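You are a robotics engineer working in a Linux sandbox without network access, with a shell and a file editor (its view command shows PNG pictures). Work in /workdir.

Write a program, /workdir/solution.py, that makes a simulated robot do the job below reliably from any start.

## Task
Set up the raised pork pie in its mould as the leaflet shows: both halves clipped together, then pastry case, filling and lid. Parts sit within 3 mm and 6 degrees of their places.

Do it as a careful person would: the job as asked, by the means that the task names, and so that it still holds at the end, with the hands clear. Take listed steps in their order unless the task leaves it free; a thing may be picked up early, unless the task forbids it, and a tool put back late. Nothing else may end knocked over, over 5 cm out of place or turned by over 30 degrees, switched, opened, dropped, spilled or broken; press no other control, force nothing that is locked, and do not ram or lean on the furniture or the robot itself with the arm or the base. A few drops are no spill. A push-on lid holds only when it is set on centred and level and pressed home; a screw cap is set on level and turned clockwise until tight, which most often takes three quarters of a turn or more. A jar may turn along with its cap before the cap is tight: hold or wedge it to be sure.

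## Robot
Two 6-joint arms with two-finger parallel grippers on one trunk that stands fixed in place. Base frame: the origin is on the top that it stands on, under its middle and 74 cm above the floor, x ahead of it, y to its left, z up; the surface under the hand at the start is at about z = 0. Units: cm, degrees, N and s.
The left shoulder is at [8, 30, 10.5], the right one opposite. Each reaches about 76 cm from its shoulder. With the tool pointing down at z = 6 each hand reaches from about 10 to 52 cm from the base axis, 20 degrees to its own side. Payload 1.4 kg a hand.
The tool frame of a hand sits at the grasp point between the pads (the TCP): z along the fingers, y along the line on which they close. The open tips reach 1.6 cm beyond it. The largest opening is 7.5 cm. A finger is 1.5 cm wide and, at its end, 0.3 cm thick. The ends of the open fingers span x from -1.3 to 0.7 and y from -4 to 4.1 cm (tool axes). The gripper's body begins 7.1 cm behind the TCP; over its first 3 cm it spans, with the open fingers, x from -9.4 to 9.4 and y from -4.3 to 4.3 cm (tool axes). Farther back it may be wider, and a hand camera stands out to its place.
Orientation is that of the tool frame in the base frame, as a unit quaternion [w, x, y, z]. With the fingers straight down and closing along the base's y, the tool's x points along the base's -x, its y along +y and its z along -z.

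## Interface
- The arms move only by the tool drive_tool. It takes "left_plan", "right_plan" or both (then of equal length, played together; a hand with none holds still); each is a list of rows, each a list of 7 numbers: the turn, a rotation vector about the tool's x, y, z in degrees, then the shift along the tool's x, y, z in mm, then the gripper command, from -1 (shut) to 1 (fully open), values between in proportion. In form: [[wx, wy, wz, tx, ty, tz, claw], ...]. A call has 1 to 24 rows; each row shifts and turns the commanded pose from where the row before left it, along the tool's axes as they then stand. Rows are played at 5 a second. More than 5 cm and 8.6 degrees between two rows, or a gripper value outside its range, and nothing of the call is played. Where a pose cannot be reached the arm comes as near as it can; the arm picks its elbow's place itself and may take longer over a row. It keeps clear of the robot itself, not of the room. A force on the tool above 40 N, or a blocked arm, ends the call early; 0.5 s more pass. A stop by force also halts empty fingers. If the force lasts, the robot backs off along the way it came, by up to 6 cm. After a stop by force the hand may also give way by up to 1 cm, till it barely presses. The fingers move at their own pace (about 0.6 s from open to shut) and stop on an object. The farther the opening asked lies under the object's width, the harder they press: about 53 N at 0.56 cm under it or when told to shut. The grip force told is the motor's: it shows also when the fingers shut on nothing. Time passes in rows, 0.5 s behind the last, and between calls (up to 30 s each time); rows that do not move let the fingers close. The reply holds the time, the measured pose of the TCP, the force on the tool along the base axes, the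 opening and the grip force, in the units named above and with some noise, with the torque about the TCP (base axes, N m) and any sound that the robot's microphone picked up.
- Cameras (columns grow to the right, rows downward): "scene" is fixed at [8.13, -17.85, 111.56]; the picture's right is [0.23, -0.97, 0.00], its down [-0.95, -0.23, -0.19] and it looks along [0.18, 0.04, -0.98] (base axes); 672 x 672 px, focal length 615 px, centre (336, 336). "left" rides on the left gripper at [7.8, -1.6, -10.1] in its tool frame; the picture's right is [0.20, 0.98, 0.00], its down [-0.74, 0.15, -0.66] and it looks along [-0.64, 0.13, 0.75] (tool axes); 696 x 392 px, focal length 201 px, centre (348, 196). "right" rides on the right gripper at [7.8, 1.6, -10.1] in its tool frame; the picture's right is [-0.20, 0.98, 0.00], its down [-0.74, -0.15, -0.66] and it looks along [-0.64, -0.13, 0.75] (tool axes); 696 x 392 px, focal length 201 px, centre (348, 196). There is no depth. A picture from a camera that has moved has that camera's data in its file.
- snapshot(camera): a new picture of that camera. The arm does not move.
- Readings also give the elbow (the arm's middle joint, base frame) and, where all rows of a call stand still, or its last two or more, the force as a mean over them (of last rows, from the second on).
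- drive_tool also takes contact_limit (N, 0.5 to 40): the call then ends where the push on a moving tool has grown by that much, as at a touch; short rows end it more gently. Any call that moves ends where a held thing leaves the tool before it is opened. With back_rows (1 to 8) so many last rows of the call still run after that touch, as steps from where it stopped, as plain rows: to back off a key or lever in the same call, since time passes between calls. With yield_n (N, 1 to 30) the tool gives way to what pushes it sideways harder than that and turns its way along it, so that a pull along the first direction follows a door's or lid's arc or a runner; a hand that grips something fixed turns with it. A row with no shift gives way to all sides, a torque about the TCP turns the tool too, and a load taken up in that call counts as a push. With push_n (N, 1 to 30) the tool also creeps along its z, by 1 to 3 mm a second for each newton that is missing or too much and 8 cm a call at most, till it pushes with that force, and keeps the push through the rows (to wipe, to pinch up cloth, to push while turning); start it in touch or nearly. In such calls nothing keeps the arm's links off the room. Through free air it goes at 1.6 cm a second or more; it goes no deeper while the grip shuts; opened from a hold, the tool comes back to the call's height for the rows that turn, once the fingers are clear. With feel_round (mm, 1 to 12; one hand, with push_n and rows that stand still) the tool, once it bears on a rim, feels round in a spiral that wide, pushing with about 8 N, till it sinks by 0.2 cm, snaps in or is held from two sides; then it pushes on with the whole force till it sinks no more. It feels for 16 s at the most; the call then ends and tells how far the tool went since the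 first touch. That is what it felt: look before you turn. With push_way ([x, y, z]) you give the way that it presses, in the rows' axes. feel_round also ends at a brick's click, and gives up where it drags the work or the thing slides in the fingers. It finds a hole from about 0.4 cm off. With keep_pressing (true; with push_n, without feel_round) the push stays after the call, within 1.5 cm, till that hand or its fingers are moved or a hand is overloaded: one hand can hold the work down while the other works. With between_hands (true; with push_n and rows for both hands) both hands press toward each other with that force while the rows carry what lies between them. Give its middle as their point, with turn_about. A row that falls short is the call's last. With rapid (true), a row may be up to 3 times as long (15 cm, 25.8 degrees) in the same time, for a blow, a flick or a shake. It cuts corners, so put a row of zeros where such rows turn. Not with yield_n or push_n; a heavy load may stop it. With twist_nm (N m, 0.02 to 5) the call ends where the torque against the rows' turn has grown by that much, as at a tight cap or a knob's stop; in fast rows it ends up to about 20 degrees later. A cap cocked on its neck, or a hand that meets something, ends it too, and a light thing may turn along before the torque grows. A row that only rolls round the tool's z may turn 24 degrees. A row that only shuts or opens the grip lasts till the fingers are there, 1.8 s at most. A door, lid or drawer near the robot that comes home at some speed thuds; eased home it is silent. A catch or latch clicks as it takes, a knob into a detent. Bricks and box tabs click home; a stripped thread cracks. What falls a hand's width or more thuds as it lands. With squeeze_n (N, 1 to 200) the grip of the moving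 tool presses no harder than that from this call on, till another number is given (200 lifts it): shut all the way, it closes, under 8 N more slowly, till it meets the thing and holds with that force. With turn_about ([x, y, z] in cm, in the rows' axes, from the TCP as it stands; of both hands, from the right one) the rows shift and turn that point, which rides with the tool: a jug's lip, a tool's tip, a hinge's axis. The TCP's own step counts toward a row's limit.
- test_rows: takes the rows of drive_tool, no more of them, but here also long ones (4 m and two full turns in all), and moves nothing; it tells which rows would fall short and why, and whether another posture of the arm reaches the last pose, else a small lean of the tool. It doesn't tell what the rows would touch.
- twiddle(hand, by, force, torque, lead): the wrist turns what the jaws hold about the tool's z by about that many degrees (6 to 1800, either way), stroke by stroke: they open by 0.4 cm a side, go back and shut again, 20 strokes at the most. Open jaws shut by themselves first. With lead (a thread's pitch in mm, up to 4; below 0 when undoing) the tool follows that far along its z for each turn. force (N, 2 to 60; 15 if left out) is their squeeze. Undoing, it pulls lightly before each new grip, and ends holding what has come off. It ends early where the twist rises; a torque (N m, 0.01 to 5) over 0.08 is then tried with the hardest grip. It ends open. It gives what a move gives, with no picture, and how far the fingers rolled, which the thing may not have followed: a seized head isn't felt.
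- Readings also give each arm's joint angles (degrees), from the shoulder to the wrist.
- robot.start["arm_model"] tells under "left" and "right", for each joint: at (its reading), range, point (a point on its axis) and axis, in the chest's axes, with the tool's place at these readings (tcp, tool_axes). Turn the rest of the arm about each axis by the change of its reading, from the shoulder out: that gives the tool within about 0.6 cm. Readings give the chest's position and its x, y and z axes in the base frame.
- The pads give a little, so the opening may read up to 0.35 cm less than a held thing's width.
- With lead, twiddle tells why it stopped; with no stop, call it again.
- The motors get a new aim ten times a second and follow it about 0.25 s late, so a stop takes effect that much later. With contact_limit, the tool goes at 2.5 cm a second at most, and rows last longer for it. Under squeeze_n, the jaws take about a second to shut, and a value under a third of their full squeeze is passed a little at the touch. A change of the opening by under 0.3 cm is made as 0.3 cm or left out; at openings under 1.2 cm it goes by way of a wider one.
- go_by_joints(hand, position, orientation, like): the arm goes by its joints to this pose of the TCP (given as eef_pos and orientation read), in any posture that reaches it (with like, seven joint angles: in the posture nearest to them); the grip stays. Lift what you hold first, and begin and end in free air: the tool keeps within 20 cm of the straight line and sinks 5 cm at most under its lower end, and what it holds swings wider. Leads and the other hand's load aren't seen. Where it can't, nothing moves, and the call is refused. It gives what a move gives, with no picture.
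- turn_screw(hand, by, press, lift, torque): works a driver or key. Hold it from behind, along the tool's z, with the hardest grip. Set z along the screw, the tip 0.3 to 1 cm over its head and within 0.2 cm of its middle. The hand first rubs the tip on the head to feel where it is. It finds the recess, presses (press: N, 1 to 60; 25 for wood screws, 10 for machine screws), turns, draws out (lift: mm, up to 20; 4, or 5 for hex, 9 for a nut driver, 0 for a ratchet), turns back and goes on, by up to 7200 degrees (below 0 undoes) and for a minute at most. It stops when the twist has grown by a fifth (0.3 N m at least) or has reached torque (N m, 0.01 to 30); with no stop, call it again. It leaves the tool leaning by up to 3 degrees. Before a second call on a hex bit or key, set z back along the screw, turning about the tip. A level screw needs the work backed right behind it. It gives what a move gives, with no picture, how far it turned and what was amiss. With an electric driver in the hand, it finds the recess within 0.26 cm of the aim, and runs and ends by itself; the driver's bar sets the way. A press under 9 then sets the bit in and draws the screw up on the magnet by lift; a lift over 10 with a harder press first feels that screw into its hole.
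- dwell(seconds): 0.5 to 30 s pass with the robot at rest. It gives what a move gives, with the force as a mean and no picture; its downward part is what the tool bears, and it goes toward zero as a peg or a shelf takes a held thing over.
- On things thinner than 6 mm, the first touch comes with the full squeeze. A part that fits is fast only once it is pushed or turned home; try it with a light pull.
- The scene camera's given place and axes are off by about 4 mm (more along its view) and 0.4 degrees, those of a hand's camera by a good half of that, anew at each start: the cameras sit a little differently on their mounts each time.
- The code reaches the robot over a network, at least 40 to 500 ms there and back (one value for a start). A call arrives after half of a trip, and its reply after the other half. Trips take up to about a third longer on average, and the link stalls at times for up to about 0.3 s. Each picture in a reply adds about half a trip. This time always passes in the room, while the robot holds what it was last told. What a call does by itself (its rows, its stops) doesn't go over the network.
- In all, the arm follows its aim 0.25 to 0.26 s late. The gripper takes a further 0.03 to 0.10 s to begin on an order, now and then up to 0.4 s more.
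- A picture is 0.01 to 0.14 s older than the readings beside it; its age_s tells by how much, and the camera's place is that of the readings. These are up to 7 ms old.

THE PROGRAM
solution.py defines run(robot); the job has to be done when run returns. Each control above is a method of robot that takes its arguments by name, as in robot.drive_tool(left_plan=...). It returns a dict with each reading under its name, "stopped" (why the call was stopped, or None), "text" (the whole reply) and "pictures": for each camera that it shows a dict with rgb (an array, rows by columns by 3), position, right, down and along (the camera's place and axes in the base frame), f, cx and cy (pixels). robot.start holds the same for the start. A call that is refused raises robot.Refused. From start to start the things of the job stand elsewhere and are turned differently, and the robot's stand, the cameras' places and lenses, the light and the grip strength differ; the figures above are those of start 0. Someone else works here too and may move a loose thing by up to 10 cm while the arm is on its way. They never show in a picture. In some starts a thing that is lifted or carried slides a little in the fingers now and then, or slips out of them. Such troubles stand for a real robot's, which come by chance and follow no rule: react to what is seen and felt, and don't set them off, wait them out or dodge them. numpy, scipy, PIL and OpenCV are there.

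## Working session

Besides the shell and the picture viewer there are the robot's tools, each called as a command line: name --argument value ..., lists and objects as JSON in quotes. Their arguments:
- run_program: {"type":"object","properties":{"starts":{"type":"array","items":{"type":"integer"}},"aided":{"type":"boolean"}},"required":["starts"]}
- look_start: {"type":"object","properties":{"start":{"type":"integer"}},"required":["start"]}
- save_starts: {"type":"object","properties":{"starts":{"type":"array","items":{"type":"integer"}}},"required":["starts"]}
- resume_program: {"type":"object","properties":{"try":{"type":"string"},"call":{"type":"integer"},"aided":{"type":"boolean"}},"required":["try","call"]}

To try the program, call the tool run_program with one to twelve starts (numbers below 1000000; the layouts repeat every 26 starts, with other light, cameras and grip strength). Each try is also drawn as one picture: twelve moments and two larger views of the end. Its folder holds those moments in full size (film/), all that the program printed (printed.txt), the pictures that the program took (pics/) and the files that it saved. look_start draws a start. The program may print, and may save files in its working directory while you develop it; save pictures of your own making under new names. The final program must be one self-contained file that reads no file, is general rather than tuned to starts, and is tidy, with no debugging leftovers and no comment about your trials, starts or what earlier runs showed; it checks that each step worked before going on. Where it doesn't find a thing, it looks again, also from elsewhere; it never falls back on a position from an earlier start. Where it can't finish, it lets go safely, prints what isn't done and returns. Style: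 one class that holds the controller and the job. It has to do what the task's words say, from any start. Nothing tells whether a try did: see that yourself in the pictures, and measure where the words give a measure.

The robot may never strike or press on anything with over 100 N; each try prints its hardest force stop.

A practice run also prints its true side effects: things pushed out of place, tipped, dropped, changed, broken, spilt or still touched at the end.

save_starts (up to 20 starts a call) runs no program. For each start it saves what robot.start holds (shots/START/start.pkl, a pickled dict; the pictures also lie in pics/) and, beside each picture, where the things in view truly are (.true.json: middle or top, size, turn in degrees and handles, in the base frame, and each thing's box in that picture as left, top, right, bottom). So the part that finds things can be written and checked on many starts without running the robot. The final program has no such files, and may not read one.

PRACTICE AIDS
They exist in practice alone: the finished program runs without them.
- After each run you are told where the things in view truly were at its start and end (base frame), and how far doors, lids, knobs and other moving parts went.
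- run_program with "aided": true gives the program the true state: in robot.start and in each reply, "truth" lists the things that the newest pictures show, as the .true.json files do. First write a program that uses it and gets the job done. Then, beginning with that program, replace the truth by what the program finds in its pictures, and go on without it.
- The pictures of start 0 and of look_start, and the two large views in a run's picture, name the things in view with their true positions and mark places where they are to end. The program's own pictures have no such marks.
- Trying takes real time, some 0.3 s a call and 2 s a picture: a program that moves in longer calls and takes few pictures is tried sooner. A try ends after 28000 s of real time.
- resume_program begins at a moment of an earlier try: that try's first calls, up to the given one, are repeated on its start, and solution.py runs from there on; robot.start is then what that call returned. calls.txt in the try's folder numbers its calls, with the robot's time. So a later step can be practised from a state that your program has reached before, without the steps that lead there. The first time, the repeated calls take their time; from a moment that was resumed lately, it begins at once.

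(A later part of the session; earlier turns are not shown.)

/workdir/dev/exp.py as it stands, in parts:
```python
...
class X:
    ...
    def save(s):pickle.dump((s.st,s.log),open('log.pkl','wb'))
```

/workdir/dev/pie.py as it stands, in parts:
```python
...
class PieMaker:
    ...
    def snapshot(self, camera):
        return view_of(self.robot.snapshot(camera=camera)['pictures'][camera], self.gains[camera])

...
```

View /workdir/runs/061_start2013/film.png

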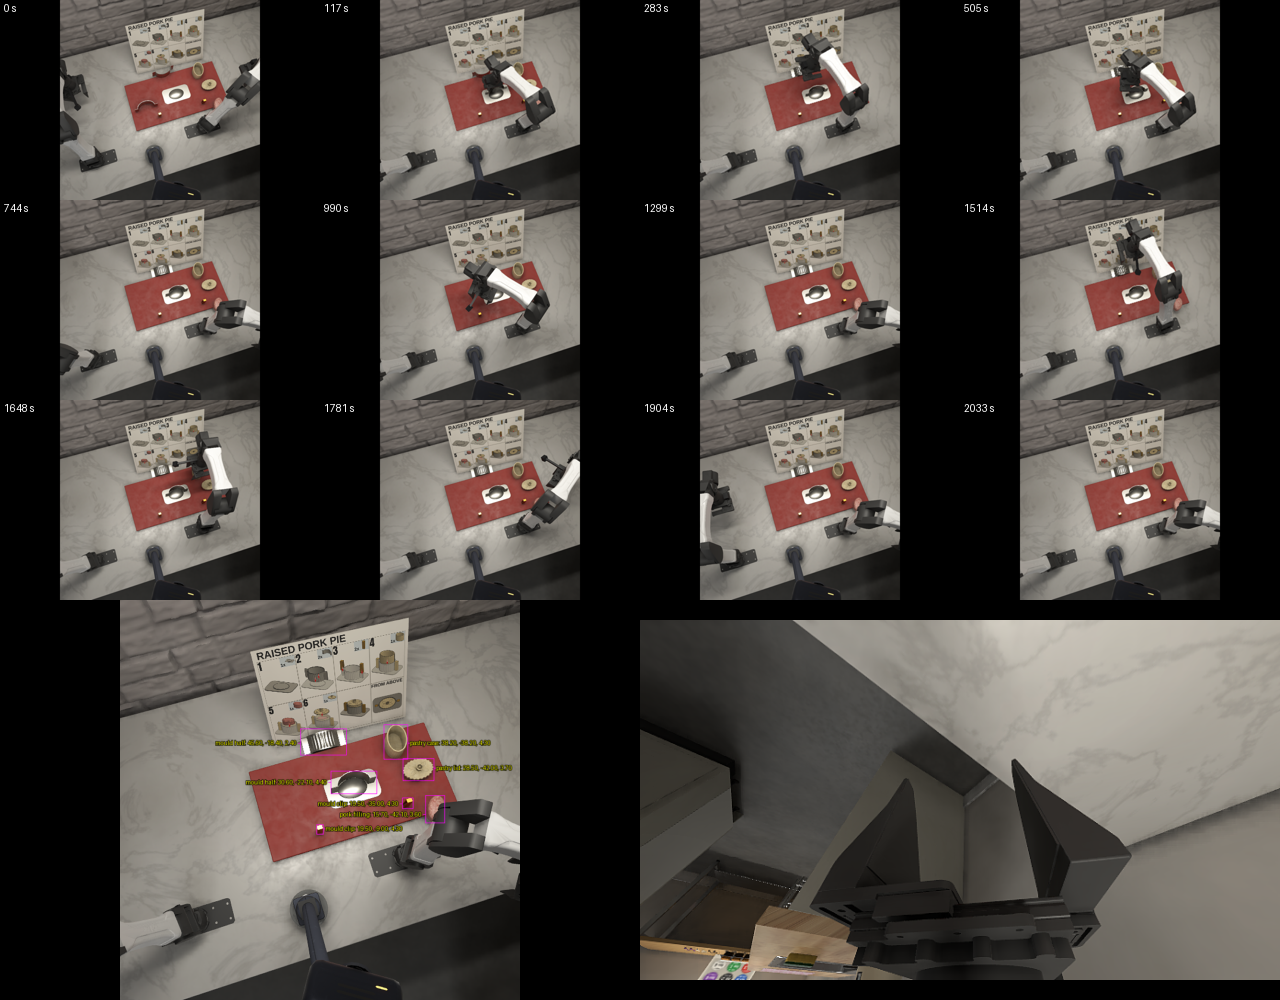

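View /workdir/runs/061_start2018/film.png

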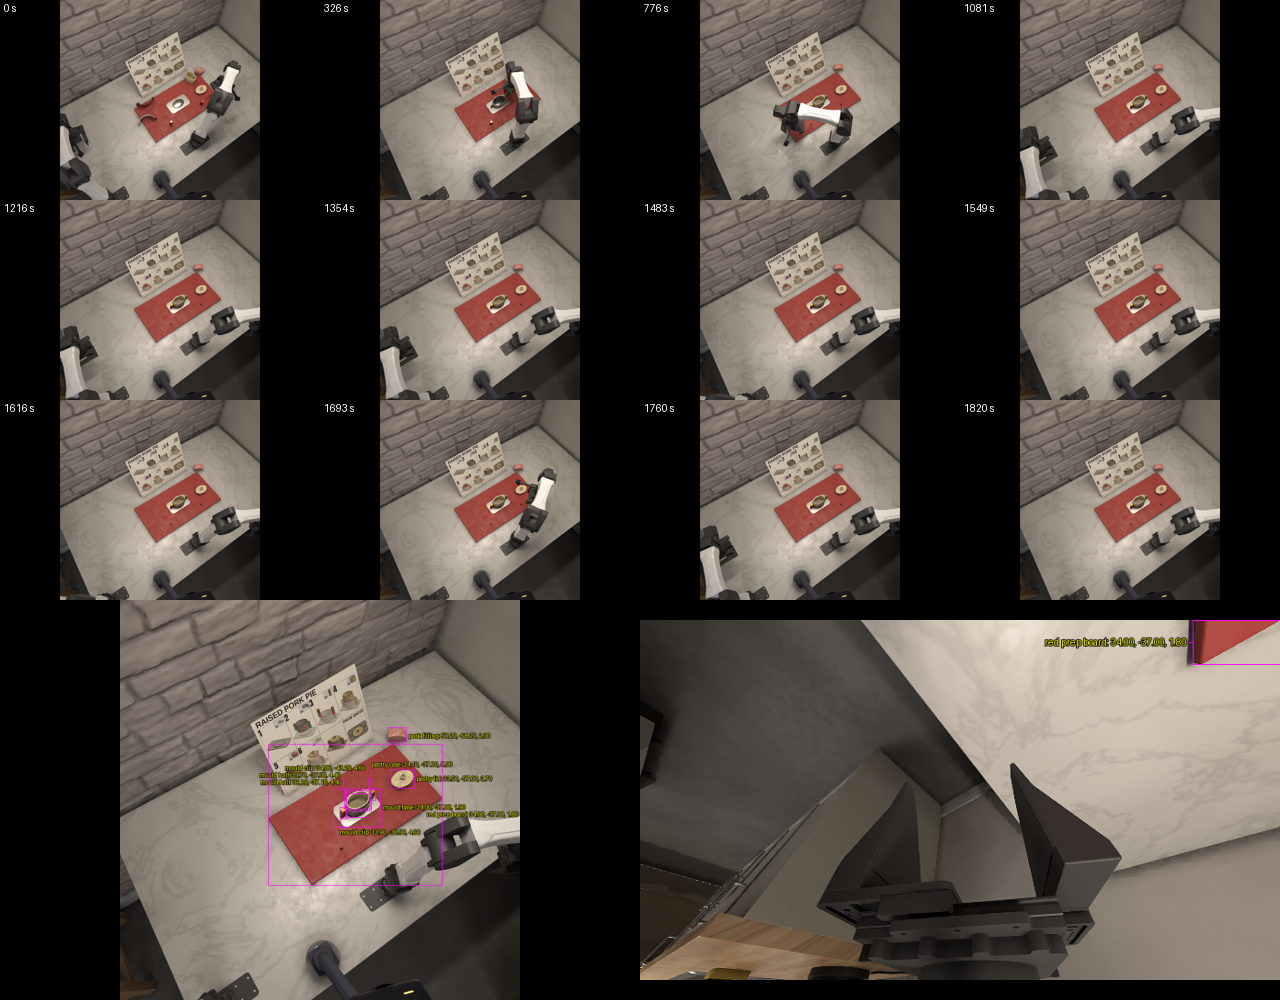

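View /workdir/runs/061_start2021/film.png

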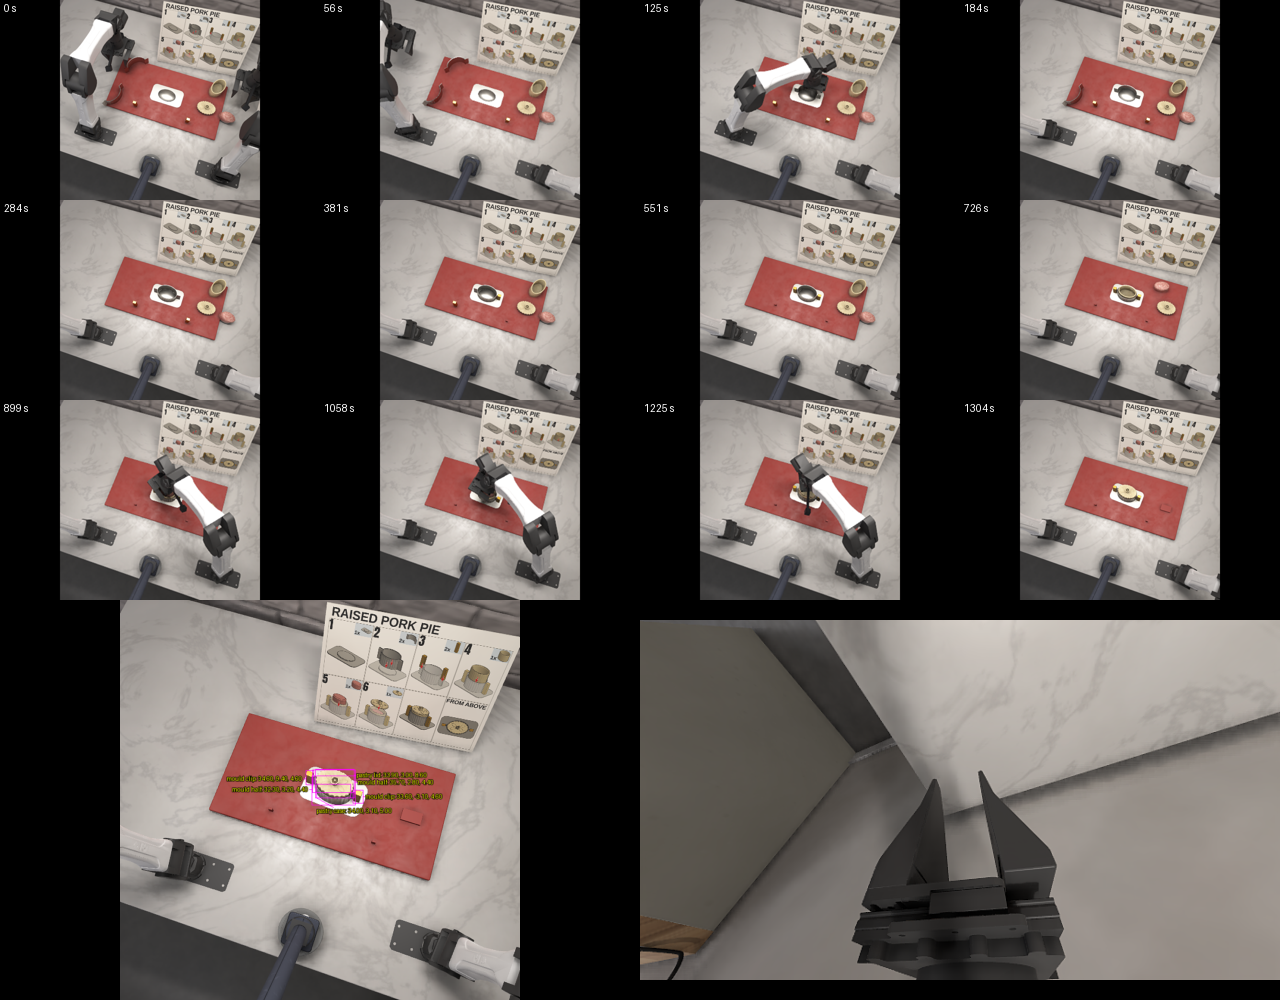

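```bash
cd /workdir; awk '{printf "%s:%s%.1f ", $1, substr($4,1,1), $2-p; p=$2} NR%25==0{printf "[t=%d]\n",p}' runs/061_start2019/calls.txt
```

```text
1:s0.3 2:d6.6 3:d2.8 4:d5.7 5:d3.3 6:s0.4 7:s1.3 8:d35.9 9:d5.5 10:s0.3 11:d4.2 12:s0.3 13:d3.8 14:s0.4 15:s0.7 16:d2.9 17:d3.5 18:s0.4 19:d6.2 20:d2.7 21:s0.4 22:d3.3 23:s0.3 24:d5.2 25:s0.4 [t=96]
26:d3.5 27:d3.0 28:d3.0 29:s0.4 30:d3.3 31:d2.5 32:d2.9 33:d3.1 34:s0.3 35:d3.0 36:d1.7 37:d4.1 38:s0.4 39:d7.8 40:d5.7 41:d1.9 42:s0.4 43:d6.1 44:d5.7 45:d1.2 46:s0.4 47:d5.9 48:s0.4 49:d3.9 50:s0.4 [t=167]
51:s0.6 52:d3.0 53:d3.5 54:s0.4 55:d6.6 56:d5.7 57:d3.2 58:s0.4 59:d3.0 60:s0.4 61:d2.7 62:s0.4 63:d4.6 64:s0.4 65:d3.6 66:s0.4 67:d3.3 68:d2.8 69:d3.4 70:s0.4 71:d3.2 72:d1.4 73:d4.1 74:s0.4 75:d7.7 [t=233]
76:d5.7 77:d4.5 78:s0.3 79:d19.7 80:d4.5 81:s0.3 82:d4.2 83:s0.3 84:d3.8 85:s0.4 86:s0.6 87:d2.9 88:d3.6 89:s0.4 90:d5.8 91:s0.4 92:d3.4 93:s0.4 94:d3.3 95:s0.3 96:d3.8 97:d2.6 98:s0.4 99:d4.5 100:s0.4 [t=309]
101:d3.4 102:s0.4 103:d3.3 104:s0.4 105:d3.0 106:s0.4 107:d2.8 108:s0.4 109:d3.0 110:s0.4 111:d2.8 112:s0.4 113:d3.1 114:d1.7 115:d3.8 116:s0.4 117:d6.3 118:d5.5 119:s0.4 120:d6.3 121:d5.7 122:d3.9 123:s0.4 124:d4.5 125:s0.3 [t=372]
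126:d3.7 127:s0.4 128:d3.1 129:s0.4 130:d2.9 131:d3.5 132:s0.4 133:d6.3 134:d5.7 135:d2.9 136:s0.4 137:d3.3 138:s0.3 139:d3.5 140:d1.7 141:d3.4 142:d5.8 143:d4.7 144:s0.4 145:d6.2 146:d5.7 147:d1.3 148:s0.4 149:d5.0 150:s0.3 [t=444]
151:d4.2 152:s0.4 153:d3.4 154:d3.1 155:d3.1 156:s0.4 157:d3.0 158:d3.6 159:s0.4 160:d6.2 161:d5.7 162:d3.5 163:s0.3 164:d3.6 165:s0.4 166:d3.3 167:d3.0 168:s0.4 169:d3.5 170:s0.3 171:d3.6 172:s0.4 173:d3.9 174:s0.4 175:d3.4 [t=508]
176:s0.4 177:d3.2 178:s0.3 179:d2.8 180:s0.4 181:d3.0 182:d1.7 183:d3.7 184:s0.3 185:d6.6 186:d5.5 187:s0.4 188:d6.1 189:d2.9 190:s0.3 191:d3.6 192:s0.4 193:d3.8 194:s0.4 195:s0.6 196:d4.1 197:d3.5 198:s0.4 199:d6.5 200:d5.7 [t=574]
201:d3.9 202:s0.4 203:d3.6 204:s0.4 205:d2.6 206:s0.4 207:d3.4 208:d3.1 209:d2.9 210:s0.3 211:d3.7 212:d2.7 213:s0.3 214:d3.8 215:s0.4 216:d3.3 217:s0.4 218:d3.3 219:s0.4 220:d2.1 221:d3.7 222:s0.3 223:d6.4 224:d4.5 225:s0.4 [t=631]
226:d16.8 227:d2.3 228:s0.4 229:d3.8 230:s0.3 231:d3.8 232:s0.4 233:s0.6 234:d4.1 235:d3.5 236:s0.3 237:d5.4 238:s0.4 239:d3.5 240:s0.4 241:d3.2 242:d1.7 243:d3.7 244:d5.7 245:d3.8 246:s0.4 247:d17.7 248:d5.4 249:s0.4 250:d3.6 [t=723]
251:s0.4 252:d3.8 253:s0.3 254:s0.6 255:d4.3 256:d3.5 257:s0.3 258:d6.3 259:d5.7 260:d1.1 261:s0.3 262:d3.9 263:s0.4 264:d3.3 265:d3.1 266:s0.3 267:d3.6 268:d2.7 269:s0.4 270:d3.8 271:s0.3 272:d2.3 273:d3.9 274:s0.4 275:d6.4 [t=784]
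276:d4.5 277:s0.3 278:d6.1 279:d4.1 280:s0.3 281:d3.9 282:s0.4 283:d3.8 284:s0.3 285:s0.7 286:d4.7 287:d3.5 288:s0.4 289:d6.2 290:d3.9 291:s0.4 292:d4.0 293:s0.4 294:d3.1 295:s0.4 296:d3.4 297:s0.4 298:d3.7 299:s0.4 300:d2.4 [t=846]
301:s0.4 302:d3.0 303:s0.5 304:d3.2 305:d1.7 306:d2.4 307:d2.0 308:d3.8 309:d5.8 310:d3.5 311:s0.4 312:d6.0 313:d4.4 314:s0.4 315:d7.0 316:s0.3 317:d3.8 318:s0.3 319:d3.2 320:s0.3 321:d4.4 322:s0.4 323:d3.1 324:d1.6 325:d2.5 [t=910]
326:d2.1 327:d3.9 328:s0.3 329:d6.3 330:d4.5 331:s0.4 
```

```bash
cd /workdir; cat > solution.py <<'EOF'
def run(robot):
    print(robot.start['text'][:1500])
    for c in ('right', 'scene'):
        r = robot.snapshot(camera=c)
    for t in r.get('truth', []):
        print(t['name'], t['centre'], t['yaw'], t['tilt'])
EOF
sed -n 1,354p src/b_shapes.py
```

```text
# ---------------------------------------------------------------- shapes

def oval(a, b, z, corners=32):
    angles = np.arange(corners) * math.tau / corners
    return np.c_[a * np.cos(angles), b * np.sin(angles), np.full(corners, z)]


def ovals(*sizes):
    return [oval(*size) for size in sizes]


def rounded(a, b, z, radius):
    angles = np.radians(np.concatenate([90 * k + np.linspace(0, 90, 5) for k in range(4)]))
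    signs = np.repeat([(1, 1), (-1, 1), (-1, -1), (1, -1)], 5, axis=0)
    points = signs * (a - radius, b - radius) + radius * np.c_[np.cos(angles), np.sin(angles)]
    return np.c_[points, np.full(20, z)]


def oblong(x0, x1, y0, y1, z):
    return np.array([(x0, y0, z), (x1, y0, z), (x1, y1, z), (x0, y1, z)], float)


def block(x0, x1, y0, y1, z0, z1):
    return [oblong(x0, x1, y0, y1, z0), oblong(x0, x1, y0, y1, z1)]


def solid(*lofts, crease=35, cue=None, rim_only=False):
    """A mesh of closed pieces, each skinned over a list of rings.

    The cue rates the colours on both sides of an edge in a picture as this thing's border.
    """
    corners, faces = np.zeros((0, 3)), np.zeros((0, 3), int)
    for rings in lofts:
        n, points = len(rings[0]), np.vstack(rings)
        last = len(points) - n
        skin = [(0, i + 1, i) for i in range(1, n - 1)]
        skin += [(last, last + i, last + i + 1) for i in range(1, n - 1)]
        for a in range(last):
            b = a - a % n + (a + 1) % n
            skin += [(a, b, b + n), (a, b + n, a + n)]
        skin = np.array(skin)
        if np.linalg.det(points[skin]).sum() < 0:
            skin = skin[:, ::-1]
        corners, faces = np.vstack([corners, points]), np.vstack([faces, skin + len(corners)])
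    a, b, c = corners[faces].transpose(1, 0, 2)
    normals = unit(np.cross(b - a, c - a))
    neighbours = {}
    for index, face in enumerate(faces.tolist()):
        for i in range(3):
            neighbours.setdefault(tuple(sorted((face[i], face[i - 1]))), []).append(index)
    edges, sides = np.array(list(neighbours)), np.array(list(neighbours.values()))
    flatness = (normals[sides[:, 0]] * normals[sides[:, 1]]).sum(1)
    bent = flatness < 0.99999
    middle = (corners.min(0) + corners.max(0)) / 2
    return Record(corners=corners, faces=faces, normals=normals, levels=(normals * a).sum(1),
                  edges=edges[bent], sides=sides[bent], cue=cue, rim_only=rim_only,
                  sharp=flatness[bent] < math.cos(math.radians(crease)),
                  middle=middle, size=np.ptp(corners, axis=0), radius=norm(corners - middle).max())


def squashed(mesh, axis, ratio):
    stretch = np.eye(3) + (ratio - 1) * np.outer(axis, axis)
    corners = mesh.middle + (mesh.corners - mesh.middle) @ stretch
    normals = unit(mesh.normals @ np.linalg.inv(stretch))
    levels = (normals * corners[mesh.faces[:, 0]]).sum(1)
    return Record(**{**vars(mesh), 'corners': corners, 'normals': normals, 'levels': levels})


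def surface_points(mesh, spacing=0.4):
    points = []
    for a, b, c in mesh.corners[mesh.faces]:
        steps = np.linspace(0, 1, int(max(norm(b - a), norm(c - a)) / spacing * 1.5) + 2)
        u, v = (grid.ravel()[:, None] for grid in np.meshgrid(steps, steps))
        points.append(a + u * (b - a) + u * v * (c - b))
    points = np.vstack(points)
    return points[np.unique(np.round(points / spacing), axis=0, return_index=True)[1]]


def lowest(mesh, pose):
    return apply(pose, mesh.corners)[:, 2].min()


def set_on(mesh, pose, height):
    """The pose, raised or lowered till the lowest corner is at this height."""
    return shift(z=height - lowest(mesh, pose)) @ pose


def redness(colour):
    return (colour[..., 0] - np.maximum(colour[..., 1], colour[..., 2])) / (colour[..., 0] + 12)


def yellowness(colour):
    return (np.minimum(colour[..., 0], colour[..., 1]) - colour[..., 2]) / (colour[..., 0] + 12)


def is_red(colour):
    return ramp(redness(colour), 0.24, 0.36)


def is_pastry(colour):
    return ramp(yellowness(colour), 0.07, 0.12) * ramp(redness(colour), 0.28, 0.18)


def is_meat(colour):
    red = redness(colour)
    return ramp(red, 0.08, 0.14) * ramp(red, 0.41, 0.33) * ramp(yellowness(colour), 0.12, 0.07)


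def is_brass(colour):
    return ramp(yellowness(colour), 0.1, 0.2)


def is_steel(colour):
    return 1 - is_pastry(colour)


def board_border(inside, outside):
    darker = ramp(outside[..., 0] / (inside[..., 0] + 1), 0.85, 0.72)
    return is_red(inside) * np.maximum(1 - is_red(outside), darker)


def plate_border(inside, outside):
    return (1 - is_red(inside)) * (0.3 + 0.7 * is_red(outside))


def meat_border(inside, outside):
    paler = ramp((inside[..., 1] + 8) / (outside[..., 1] + 8), 1.08, 1.3)
    return np.maximum(is_meat(inside) * (1 - 0.7 * is_meat(outside)), paler * is_red(outside))


def finger_border(inside, outside):
    return ramp(inside.max(-1), 110, 80) * ramp(outside.max(-1) - inside.max(-1), 10, 30)


def half_mesh():
    angles = np.linspace(0, math.pi, 21)[1:-1]
    inner = [(6.6, 0), (4.5, 0), *zip(4.5 * np.cos(angles), 3.1 * np.sin(angles))]
    outer = [(6.6, 0.2), (4.7, 0.2), *zip(4.7 * np.cos(angles), 3.3 * np.sin(angles))]
    inner += [(-4.5, 0), (-6.6, 0)]
    outer += [(-4.7, 0.2), (-6.6, 0.2)]
    return solid([np.array([(*i, 0), (*o, 0), (*o, 5.2), (*i, 5.2)]) for i, o in zip(inner, outer)])


def clip_mesh():
    """A capped channel, open toward -x, whose jaws taper at the foot."""
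    outer = [(-0.8, 0.6), (0.8, 0.6), (0.8, -0.6), (-0.8, -0.6)]
    inner = [(-0.8, 0.3, 0.5), (0.5, 0.3, 0.2), (0.5, -0.3, 0.2), (-0.8, -0.3, 0.5)]
    return solid([np.array([i, (*o, 0), (*o, 5.3), (*i[:2], 5.3)]) for i, o in zip(inner, outer)],
                 block(-0.8, 0.8, -0.6, 0.6, 5.3, 5.6))


def lid_mesh():
    """A plug under a fluted disc with a six-sided chimney."""
    def flutes(z):
        dented = np.arange(48)[:, None] % 2
        return np.where(dented, oval(4.32, 2.92, z, 48), oval(4.59, 3.19, z, 48))

    disc = [oval(3.8, 2.4, 0, 48), oval(3.8, 2.4, 0.7, 48), flutes(0.7), flutes(1.3),
            oval(0.5, 0.5, 1.3, 48)]
    chimney = [oval(r, r, z, 6) for r, z in [(0.97, 1.3), (0.97, 2.8), (0.64, 2.8), (0.64, 1.31)]]
    return solid(disc, chimney, crease=80)


def finger_mesh(side, margin=0.0):
    sections = [(1.59 + margin, -0.48, 0.33, 0.31), (1.44, -0.77, 0.57, 0.24),
                (-0.4, -2.24, 0.55, 0.57), (-2, -3.27, 0.67, 0.91), (-4, -4.73, 0.64, 1.82)]
    if margin:
        sections.append((-7, -9, 1.1, 2))
    return solid([oblong(back - margin, front + margin, 0, side * (thick + margin), z)
                  for z, back, front, thick in sections], cue=finger_border, rim_only=True)


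FINGERTIPS = np.array([(-0.6, 0, 1.6), (0.45, 0, 1.6)])
WIDEST = 7.5  # opening of the fingers


def hand_boxes(opening):
    """Low and high corners of boxes that enclose the fingers, body, camera and wrist."""
    boxes = [(-9.9, 1.4, -4.4, 4.4, -12, -6.5), (1.4, 10.2, -4, 4, -13, -7),
             (-9, 0, -4.5, 4.5, -22, -12)]
    for back, thick, z0, z1 in [(-1.1, 0.33, 1, 1.6), (-1.7, 0.45, 0.3, 1), (-2.2, 0.6, -0.4, 0.3),
                                (-3.3, 0.9, -2, -0.4), (-4.8, 1.8, -4, -2), (-7, 2, -5.5, -4),
                                (-9.6, 2, -8, -5.5)]:
        near, far = opening / 2, opening / 2 + thick
        boxes += [(back, 0.65, near, far, z0, z1), (back, 0.65, -far, -near, z0, z1)]
    boxes = np.array(boxes)
    return boxes[:, 0::2], boxes[:, 1::2]


def box_gap(low, high, points):
    """Distance from the nearest point to the nearest box, counted up to 3 cm."""
    points = points[((points > low.min(0) - 3) & (points < high.max(0) + 3)).all(1)][:, None]
    return norm(np.maximum(0, np.maximum(low - points, points - high))).min(initial=3)


def self_gap(arm, tool):
    """How much nearer the gripper and its camera may come to the arm's upper link or foot."""
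    upper = links_at(arm, joints_for(arm, tool))[0]
    low, high = hand_boxes(0)
    spares = []
    for link, length, margins in ((upper, 21, (4.9, 2.2)), (frame(arm.foot), -10.5, (8.2, 3.7))):
        axis = apply(inv(tool) @ link, np.linspace((0, 0, 0), length * UP, 12))
        gaps = norm(np.maximum(0, np.maximum(low[:2] - axis[:, None], axis[:, None] - high[:2])))
        spares.append((gaps - margins).min())
    return min(spares)


def clear_of_itself(arm, pose):
    """The pose, moved out from the arm's foot till the hand is clear of the arm, and in reach."""
    away = frame(unit((pose[:3, 3] - arm.foot) * (1, 1, 0)))
    for _ in range(8):
        if self_gap(arm, pose) < 1:
            pose = away @ pose
    return within_reach(arm, pose)


ON_ITS_SIDE, ON_ITS_BACK = spin(x=90), spin(x=-90)
LEANS = (-10, 0, -20, 10, -30, -45, 20, 32)


def pinches(point, across, depth, width, opening, cost=0, leans=LEANS):
    """Ways to close the fingers along the heading `across`, `depth` deep below a top point."""
    side_view = np.array([(back + share * (0.57 - back), 0, z) for share in (0, 1)
                          for z in np.arange(1.5, -2, -0.05) for back in [0.8 * z - 1.92]])
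    grips = []
    for lean, turn in itertools.product(leans, (-90, 90)):
        tool = POINTING_DOWN @ spin(y=lean)
        x, _, z = apply(tool, side_view).T
        touching = x[z < z.min() + depth]
        tool[:3, 3] = -(touching.min() + touching.max()) / 2, 0, -z.min() - depth
        grips.append(Record(pose=frame(point, (0, 0, across + turn)) @ tool, width=width,
                            opening=opening, cost=cost + ((lean + 8) / 15) ** 2, rest=None))
    return grips


def end_pinches(mesh, depth, x=0.0, rest=ON_ITS_SIDE, stays_lying=False):
    """Ways to take a thing that has fallen over by its top and its foot."""
    length, top = mesh.size[2], apply(rest, mesh.corners)[:, 2].max()
    grips = pinches((x, apply(rest, mesh.middle)[1], top), 90, depth, length,
                    min(length + 2, WIDEST), 20 * stays_lying, LEANS + (40,) * stays_lying)
    for grip in grips:
        grip.pose, grip.rest = inv(rest) @ grip.pose, rest if stays_lying else None
    return grips


def clip_sides(along, leans, stays_lying):
    """Ways to take a clip, so far along from its foot, as it lies on one of its long faces."""
    grips = []
    for roll, width, height in [(0, 1.2, 1.6), (90, 1.6, 1.2), (180, 1.2, 1.6), (270, 1.6, 1.2)]:
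        rest = spin(y=90) @ spin(z=roll)
        for grip in pinches((along, 0, height / 2), 90, height - 0.4, width, width + 1.6,
                            20 * stays_lying, leans):
            grip.pose, grip.rest = inv(rest) @ grip.pose, rest if stays_lying else None
            grips.append(grip)
    return grips


def clip_ends():
    """Ways to take a lying clip that has no room at its sides."""
    grips = [grip for roll, height in zip(range(0, 360, 90), (1.2, 1.6) * 2)
             for grip in end_pinches(CLIP_MESH, height - 0.4, 0, ON_ITS_SIDE @ spin(z=roll), True)]
    for grip in grips:
        grip.cost += 8
    return grips


def half_grips():
    grips = []
    for angle, cost in [(90, 0), (70, 2), (110, 2), (50, 6), (130, 6)]:
        c, s = math.cos(math.radians(angle)), math.sin(math.radians(angle))
        across = math.degrees(math.atan2(s / 3.2, c / 4.6))
        grips += pinches((4.6 * c, 3.2 * s, 5.2), across, 2.2, 0.2, 2.6, cost)
    return grips


def kind(name, mesh, tint, reversible=False, **traits):
    """What all things of one sort share.

    twins, flips: turns that leave it looking the same; rests: its turns standing and fallen over;
    grips, spare_grips: poses of the tool on it; lying_grips: those to stand it up with;
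    turning_grips: those to lay it down elsewhere with; squeeze: their force in N;
    topple: a tilt from which it falls onto its foot;
    mouth, drop: its heights over its place where it enters and where it is let go;
    leeway: how well it has to be lined up; play: the spread of its pose in the fingers;
    tolerance: the misfit in cm and degrees from which it is corrected;
    allowance: what is added to its rating in its place, for edges that are faint there.
    """
    defaults = dict(twins=[np.eye(4), spin(z=180)], tinted=0.8, rests=[np.eye(4)], grips=[],
                    lying_grips=[], spare_grips=[], turning_grips=[], tolerance=(0.25, 4.5),
                    allowance=0.1)
    points = surface_points(mesh)
    return Record(name=name, mesh=mesh, tint=tint, points=points, centre=points.mean(0),
                  flips=[np.eye(4)] + reversible * [shift(z=mesh.size[2]) @ spin(y=180)],
                  **{**defaults, **traits})


BOARD_TOP = 1.5
BOARD = solid(block(-27.88, 27.88, -13.88, 13.88, 1.49, BOARD_TOP), cue=board_border, rim_only=True)
BOARD_ROUGH = solid(block(-28, 28, -14, 14, 0, BOARD_TOP), rim_only=True,
                    cue=lambda inside, outside: is_red(inside) * (1 - is_red(outside)))
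FINGERS = {side: finger_mesh(side) for side in (1, -1)}
FINGER_COVERS = {side: finger_mesh(side, margin=0.15) for side in (1, -1)}
HAND_COVER = solid(block(-9.6, 1.2, -5.6, 5.6, -21, -5.6))
UPPER_ARM = solid(block(-3.3, 3.3, -3.3, 3.3, -3.5, 29))
FOREARM = solid([oblong(x - half, x + half, -wide, wide, z) for x, half, wide, z in [
    (0, 1.2, 4, -3), (-1.6, 4.6, 4.6, 1), (-3.5, 5, 4.8, 5), (-4.5, 3.5, 4, 9), (0, 4, 4.2, 29)]])
FOOT = solid([oval(4.7, 4.7, z, 8) for z in (-10.5, 0)])
FOOT_PLATE = solid(block(-4, 4, -10.4, 10.4, -10.5, -9.5))
POLE = solid([oval(r, r, z, 12) + (x, 0, 0) for x, z, r in [
    (0, 0, 5.5), (0, 6, 5.5), (0, 6.1, 3), (0, 12, 3), (-16.5, 55.5, 3), (-12, 70, 5)]])

PLATE_MESH = solid([rounded(8, 4.5, z, 2) for z in (0.29, 0.3)], cue=plate_border, rim_only=True)
BOSS_MESH = solid(ovals((4.4, 3, 0.3), (4.4, 3, 0.7)), rim_only=True)
HALF_MESH, CLIP_MESH = half_mesh(), clip_mesh()
CASE_MESH = solid(ovals((4.18, 2.78, 0), (4.38, 2.98, 0.2), (4.38, 2.98, 5.6), (4, 2.6, 5.6),
                        (4, 2.6, 0.6)), crease=50)
FILLING_MESH = solid(ovals((3.09, 1.72, 0), (3.64, 2.27, 0.5), (3.64, 2.27, 3.55),
                           (3.14, 1.77, 4.1)), cue=meat_border, rim_only=True)

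BASE = kind('mould base', PLATE_MESH, lambda colour: 1 - is_red(colour))
HALF = kind('mould half', HALF_MESH, is_steel, reversible=True, twins=[np.eye(4)],
            rests=[np.eye(4), ON_ITS_SIDE, ON_ITS_BACK], grips=half_grips(),
            lying_grips=end_pinches(HALF_MESH, 0.9) + [
                grip for x in (-5.3, 5.3) for grip in end_pinches(HALF_MESH, 0.9, x, ON_ITS_BACK)],
            turning_grips=end_pinches(HALF_MESH, 0.9, stays_lying=True),
            squeeze=200, topple=21, mouth=0.5, drop=0.1, play=(0.03, 0.03, 0.04, 2.5, 2, 1))
FLANGE_GRIPS = [grip for x in (-6.1, 6.1) for grip in pinches((x, 0, 5.2), 90, 1.5, 0.4, 2.6)]
CLIP = kind('mould clip', CLIP_MESH, is_brass, twins=[np.eye(4)], tinted=0.3,
            rests=[np.eye(4), ON_ITS_SIDE, spin(y=90)], grips=pinches((0, 0, 5.6), 90, 1.8, 1.2, 3),
            spare_grips=pinches((0, 0, 5.6), 0, 1.8, 1.6, 3, cost=8),
            lying_grips=[grip for grip in clip_sides(4.5, (-37, -32), False)
                         if grip.pose[2, 2] < 0],
            turning_grips=(clip_sides(2.8, (-10, 5, -25), True) + clip_sides(1.1, (-37, -10), True)
                           + clip_sides(4.5, (-10,), True) + clip_ends()),
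            squeeze=200, mouth=5.2, drop=0.25, leeway=0.14, play=(0.03, 0.03, 0.06, 1, 1, 1),
            tolerance=(0.21, 4.5))
CASE = kind('pastry case', CASE_MESH, is_pastry, rests=[np.eye(4), ON_ITS_SIDE],
            grips=pinches((0, 0, 5.6), 90, 1.4, 6, WIDEST), lying_grips=end_pinches(CASE_MESH, 1.6),
            turning_grips=end_pinches(CASE_MESH, 1.6, stays_lying=True),
            squeeze=5, topple=20, mouth=4.9, drop=1.1, leeway=0.1,
            play=(0.3, 0.05, 0.3, 1.5, 2, 3), tolerance=(0.5, 10), allowance=-0.1)
FILLING = kind('pork filling', FILLING_MESH, is_meat, reversible=True,
               rests=[np.eye(4), ON_ITS_SIDE], grips=pinches((0, 0, 4.1), 90, 1.5, 4.54, 6.6),
               spare_grips=pinches((0, 0, 4.1), 0, 1.9, 7.28, WIDEST, cost=8),
               lying_grips=end_pinches(FILLING_MESH, 1.6),
               turning_grips=end_pinches(FILLING_MESH, 1.6, stays_lying=True),
               squeeze=5, topple=28, mouth=5.0, drop=2.6, leeway=0.15,
               play=(0.3, 0.05, 0.3, 1.5, 0.5, 2), tolerance=(0.9, 20), allowance=0.3)
LID = kind('pastry lid', lid_mesh(), is_pastry,
           grips=[grip for across in (90, 30, 150)
                  for grip in pinches((0, 0, 2.8), across, 1.2, 1.9, 4)],
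           squeeze=3, mouth=0.7, drop=0.2, leeway=0.1, play=(0.03, 0.03, 0.06, 1.5, 1.5, 2),
           tolerance=(0.19, 4.5))
```

resume_program --try "061_start2019" --call 307 --aided true

```text
start 2019: the program ran to its end; ended at 861 s after 2 calls; force stops 1, the hardest at 114 N; side effects: none; picture: runs/062_start2019/film.png
truly, at the start (base frame, cm): mould half middle [26.5, 21.0, 3.7], turned -80.0 degrees; mould half middle [44.4, 1.9, 4.1], turned -115.0 degrees; mould clip middle [24.5, 6.0, 4.3], turned -90.0 degrees; mould clip middle [24.5, -20.0, 4.3], turned -90.0 degrees; pastry case middle [43.2, -21.4, 4.3], turned 104.0 degrees; pork filling middle [25.5, -36.9, 3.0], turned -101.0 degrees; pastry lid middle [33.5, -27.0, 3.7], turned -90.0 degrees; mould base middle [34.0, -7.0, 1.9], turned -90.0 degrees; red prep board middle [34.0, -7.0, 1.8], turned -90.0 degrees; pork pie leaflet middle [64.1, -3.6, 13.3], turned -86.0 degrees
truly, at the end (base frame, cm): mould half middle [35.6, -6.9, 4.4], turned -89.0 degrees; mould half middle [32.1, -6.9, 4.4], turned 91.0 degrees; mould clip middle [33.7, -0.8, 4.6], turned 91.0 degrees; mould clip middle [34.0, -13.0, 4.6], turned -89.0 degrees; pastry case middle [33.7, -6.7, 5.0], turned -91.0 degrees; pastry lid middle [33.7, -6.7, 8.6], turned -97.0 degrees; mould base middle [34.0, -7.0, 1.9], turned -90.0 degrees; red prep board middle [34.0, -7.0, 1.8], turned -90.0 degrees; pork pie leaflet middle [64.1, -3.6, 13.3], turned -86.0 degrees
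clock: 859.3
left_eef_pos: [1.43, 57.03, 16.66]
left_orientation: [0.001, 0.778, -0.628, 0.012]
left_force: [-0.8, -1.0, -0.7]
left_mean force: [0.16, 0.14, -0.24]
left_wrist_torque: [-0.01, 0.01, 0.01]
left_gripper_width: 2.42
left_grasp_force: 0.1
left_joint angles: [-100.4, 11.8, 0.0, 82.3, 87.0, 89.2, 1.8]
left_elbow: [4.7, 37.29, 36.3]
right_eef_pos: [33.96, -6.6, 11.26]
right_orientation: [0.171, -0.251, 0.951, 0.066]
right_force: [0.1, 0.6, 0.5]
right_mean force: [-0.02, -1.02, 6.13]
right_wrist_torque: [0.06, -0.03, 0.0]
right_gripper_width: 3.13
right_grasp_force: 0.1
right_joint angles: [39.4, 10.2, 0.0, 96.4, 52.4, 91.3, 9.6]
right_elbow: [11.11, -25.78, 36.51]
right joints allow a turn about the tool's z of: [110.0, -130.0]
chest position: [-0.0, -0.0, 10.5]
chest axes: [[1.0, 0.0, 0.0], [0.0, 1.0, 0.0], [0.0, 0.0, 1.0]]
stops so far: 1, the hardest at 114 N
stopped in row 4 (right hand): the force on the tool passed its limit at 114 N (the readings are from after the stop); the commanded pose is now the measured one
mould half [35.6, -6.9, 4.4] -89.0 0
mould half [32.1, -6.9, 4.4] 91.0 0
mould clip [33.7, -0.8, 4.6] 91.0 0
mould clip [34.0, -13.0, 4.6] -89.0 0
pastry case [33.7, -6.7, 5.0] -91.0 0
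pastry lid [33.7, -6.7, 8.6] -97.0 0
mould base [34.0, -7.0, 1.9] -90.0 0
red prep board [34.0, -7.0, 1.8] -90.0 0
pork pie leaflet [64.1, -3.6, 13.3] -86.0 0
```

```bash
cd /workdir; cat > solution.py <<'EOF'
def show(tag, r, robot):
    print(tag, r['clock'], r['right_eef_pos'], 'F', r['right_force'], r.get('right_mean force'), 'w', r['right_gripper_width'], r['right_grasp_force'], r['right_joint angles'], r['stopped'])
    s = robot.snapshot(camera='right')
    print('   ', [(t['name'][-4:], t['centre'], t['yaw'], t['tilt']) for t in s.get('truth', []) if 'lid' in t['name'] or 'case' in t['name']])
def run(robot):
    show('start', robot.start, robot)
    for o, n in ((3.1, 3), (1.95, 5), (3.1, 5)):
        r = robot.drive_tool(right_plan=[[0, 0, 0, 0, 0, 0, 2 * o / 7.5 - 1]] * n)
        show(o, r, robot)
EOF
```

```text
(no output)
```

resume_program --try "061_start2019" --call 304 --aided true

```text
start 2019: the program ran to its end; ended at 862 s after 7 calls; force stops 0; side effects: none; picture: runs/063_start2019/film.png
truly, at the start (base frame, cm): mould half middle [26.5, 21.0, 3.7], turned -80.0 degrees; mould half middle [44.4, 1.9, 4.1], turned -115.0 degrees; mould clip middle [24.5, 6.0, 4.3], turned -90.0 degrees; mould clip middle [24.5, -20.0, 4.3], turned -90.0 degrees; pastry case middle [43.2, -21.4, 4.3], turned 104.0 degrees; pork filling middle [25.5, -36.9, 3.0], turned -101.0 degrees; pastry lid middle [33.5, -27.0, 3.7], turned -90.0 degrees; mould base middle [34.0, -7.0, 1.9], turned -90.0 degrees; red prep board middle [34.0, -7.0, 1.8], turned -90.0 degrees; pork pie leaflet middle [64.1, -3.6, 13.3], turned -86.0 degrees
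truly, at the end (base frame, cm): mould half middle [35.7, -6.9, 4.4], turned -89.0 degrees; mould half middle [32.3, -7.0, 4.4], turned 91.0 degrees; mould clip middle [33.8, -0.9, 4.6], turned 90.0 degrees; mould clip middle [34.1, -13.0, 4.6], turned -90.0 degrees; pastry case middle [34.0, -6.9, 5.0], turned -91.0 degrees; pastry lid middle [34.1, -7.0, 8.6], turned -90.0 degrees; mould base middle [34.0, -7.0, 1.9], turned -90.0 degrees; red prep board middle [34.0, -7.0, 1.8], turned -90.0 degrees; pork pie leaflet middle [64.1, -3.6, 13.3], turned -86.0 degrees
start 853.2 [33.88, -7.34, 10.19] F [-1.2, -0.3, 0.8] None w 1.63 3.1 [39.1, 11.2, 0.0, 97.3, 52.7, 92.4, 9.2] None
    [('case', [34.0, -6.9, 5.0], -91.0, 0), (' lid', [34.1, -6.9, 8.6], -90.0, 0)]
3.1 855.4 [33.92, -7.39, 10.18] F [-0.3, 0.0, -0.1] [-0.27, -0.02, 0.13] w 3.13 0.1 [39.0, 11.2, 0.0, 97.3, 52.7, 92.4, 9.2] None
    [('case', [34.0, -6.9, 5.0], -91.0, 0), (' lid', [34.1, -6.9, 8.6], -90.0, 0)]
1.95 858.4 [33.9, -7.41, 10.16] F [0.5, 1.5, 1.0] [0.43, 0.1, 0.74] w 1.85 0.5 [39.0, 11.2, 0.0, 97.3, 52.7, 92.5, 9.1] None
    [('case', [34.0, -6.9, 5.0], -91.0, 0), (' lid', [34.1, -7.0, 8.6], -90.0, 0)]
3.1 861.1 [33.82, -7.51, 10.13] F [0.1, 0.1, 0.6] [0.27, 0.54, 0.53] w 3.14 0.0 [39.0, 11.2, 0.0, 97.3, 53.0, 92.5, 9.1] None
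    [('case', [34.0, -6.9, 5.0], -91.0, 0), (' lid', [34.1, -7.0, 8.6], -90.0, 0)]
```

```bash
cd /workdir; sed -i 's/for o, n in ((3.1, 3), (1.95, 5), (3.1, 5))/for o, n in ((3.1, 5),)/' solution.py; ls runs/063_start2019/pics
```

```text
350_right.json
350_right.png
352_right.json
352_right.png
354_right.json
354_right.png
356_right.json
356_right.png
```

resume_program --try "061_start2019" --call 306 --aided true

```text
start 2019: the program ran to its end; ended at 860 s after 3 calls; force stops 1, the hardest at 111 N; side effects: none; picture: runs/064_start2019/film.png
truly, at the start (base frame, cm): mould half middle [26.5, 21.0, 3.7], turned -80.0 degrees; mould half middle [44.4, 1.9, 4.1], turned -115.0 degrees; mould clip middle [24.5, 6.0, 4.3], turned -90.0 degrees; mould clip middle [24.5, -20.0, 4.3], turned -90.0 degrees; pastry case middle [43.2, -21.4, 4.3], turned 104.0 degrees; pork filling middle [25.5, -36.9, 3.0], turned -101.0 degrees; pastry lid middle [33.5, -27.0, 3.7], turned -90.0 degrees; mould base middle [34.0, -7.0, 1.9], turned -90.0 degrees; red prep board middle [34.0, -7.0, 1.8], turned -90.0 degrees; pork pie leaflet middle [64.1, -3.6, 13.3], turned -86.0 degrees
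truly, at the end (base frame, cm): mould half middle [35.6, -6.9, 4.4], turned -89.0 degrees; mould half middle [32.1, -6.9, 4.4], turned 91.0 degrees; mould clip middle [33.7, -0.8, 4.6], turned 91.0 degrees; mould clip middle [34.0, -13.0, 4.6], turned -89.0 degrees; pastry case middle [33.7, -6.7, 5.0], turned -91.0 degrees; pastry lid middle [33.7, -6.6, 8.6], turned -95.0 degrees; mould base middle [34.0, -7.0, 1.9], turned -90.0 degrees; red prep board middle [34.0, -7.0, 1.8], turned -90.0 degrees; pork pie leaflet middle [64.1, -3.6, 13.3], turned -86.0 degrees
start 857.3 [33.9, -7.45, 10.09] F [0.9, 1.1, 0.9] [0.27, 0.41, 0.47] w 1.93 0.3 [39.0, 11.2, 0.0, 97.5, 52.6, 92.5, 9.1] None
    [('case', [34.0, -6.9, 5.0], -91.0, 0), (' lid', [34.1, -7.0, 8.6], -90.0, 0)]
3.1 859.8 [33.98, -6.67, 10.84] F [-0.1, 0.7, 0.8] [-0.07, -1.11, 6.31] w 3.13 0.0 [39.2, 11.1, 0.0, 96.1, 52.7, 91.1, 9.3] stopped in row 4 (right hand): the force on the tool passed its limit at 111 N (the readings are from after the stop); the commanded pose is now the measured one
    [('case', [33.7, -6.7, 5.0], -91.0, 0), (' lid', [33.7, -6.6, 8.6], -95.0, 0)]
```

```bash
cd /workdir; ls runs/064_start2019/pics; python3 - <<'EOF'
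from PIL import Image
import glob
fs=sorted(glob.glob('runs/064_start2019/pics/*_right.png'))
ims=[Image.open(f).crop((200,100,500,340)).resize((750,600),Image.BICUBIC) for f in fs]
S=Image.new('RGB',(750*len(ims),600))
for i,m in enumerate(ims):S.paste(m,(750*i,0))
S.save('/tmp/a.png')
EOF
```

```text
353_right.json
353_right.png
355_right.json
355_right.png
```

View /tmp/a.png

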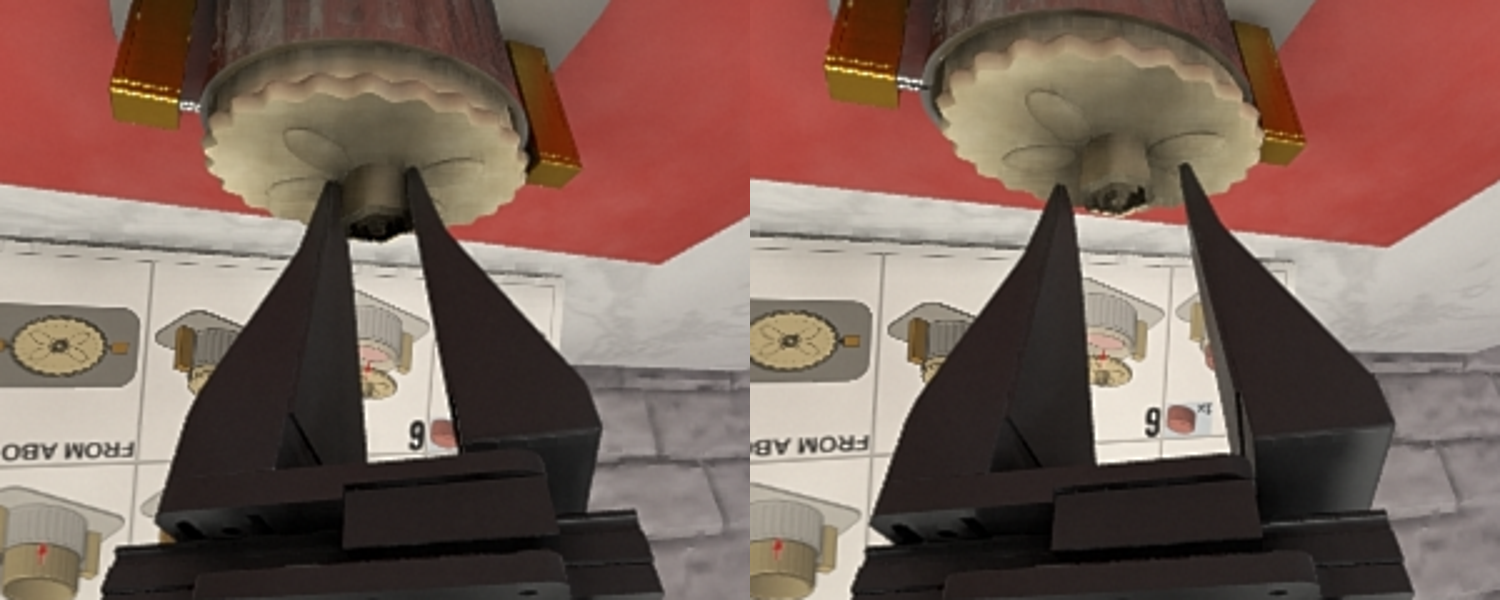

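```bash
cd /workdir; sed -i 's/for o, n in ((3.1, 5),)/for o, n in ((2.3, 2), (2.65, 2), (3.0, 2), (3.35, 2), (3.7,2), (1.95, 5), (3.1, 5), (1.95, 5), (3.1, 5))/' solution.py
```

```text
(no output)
```

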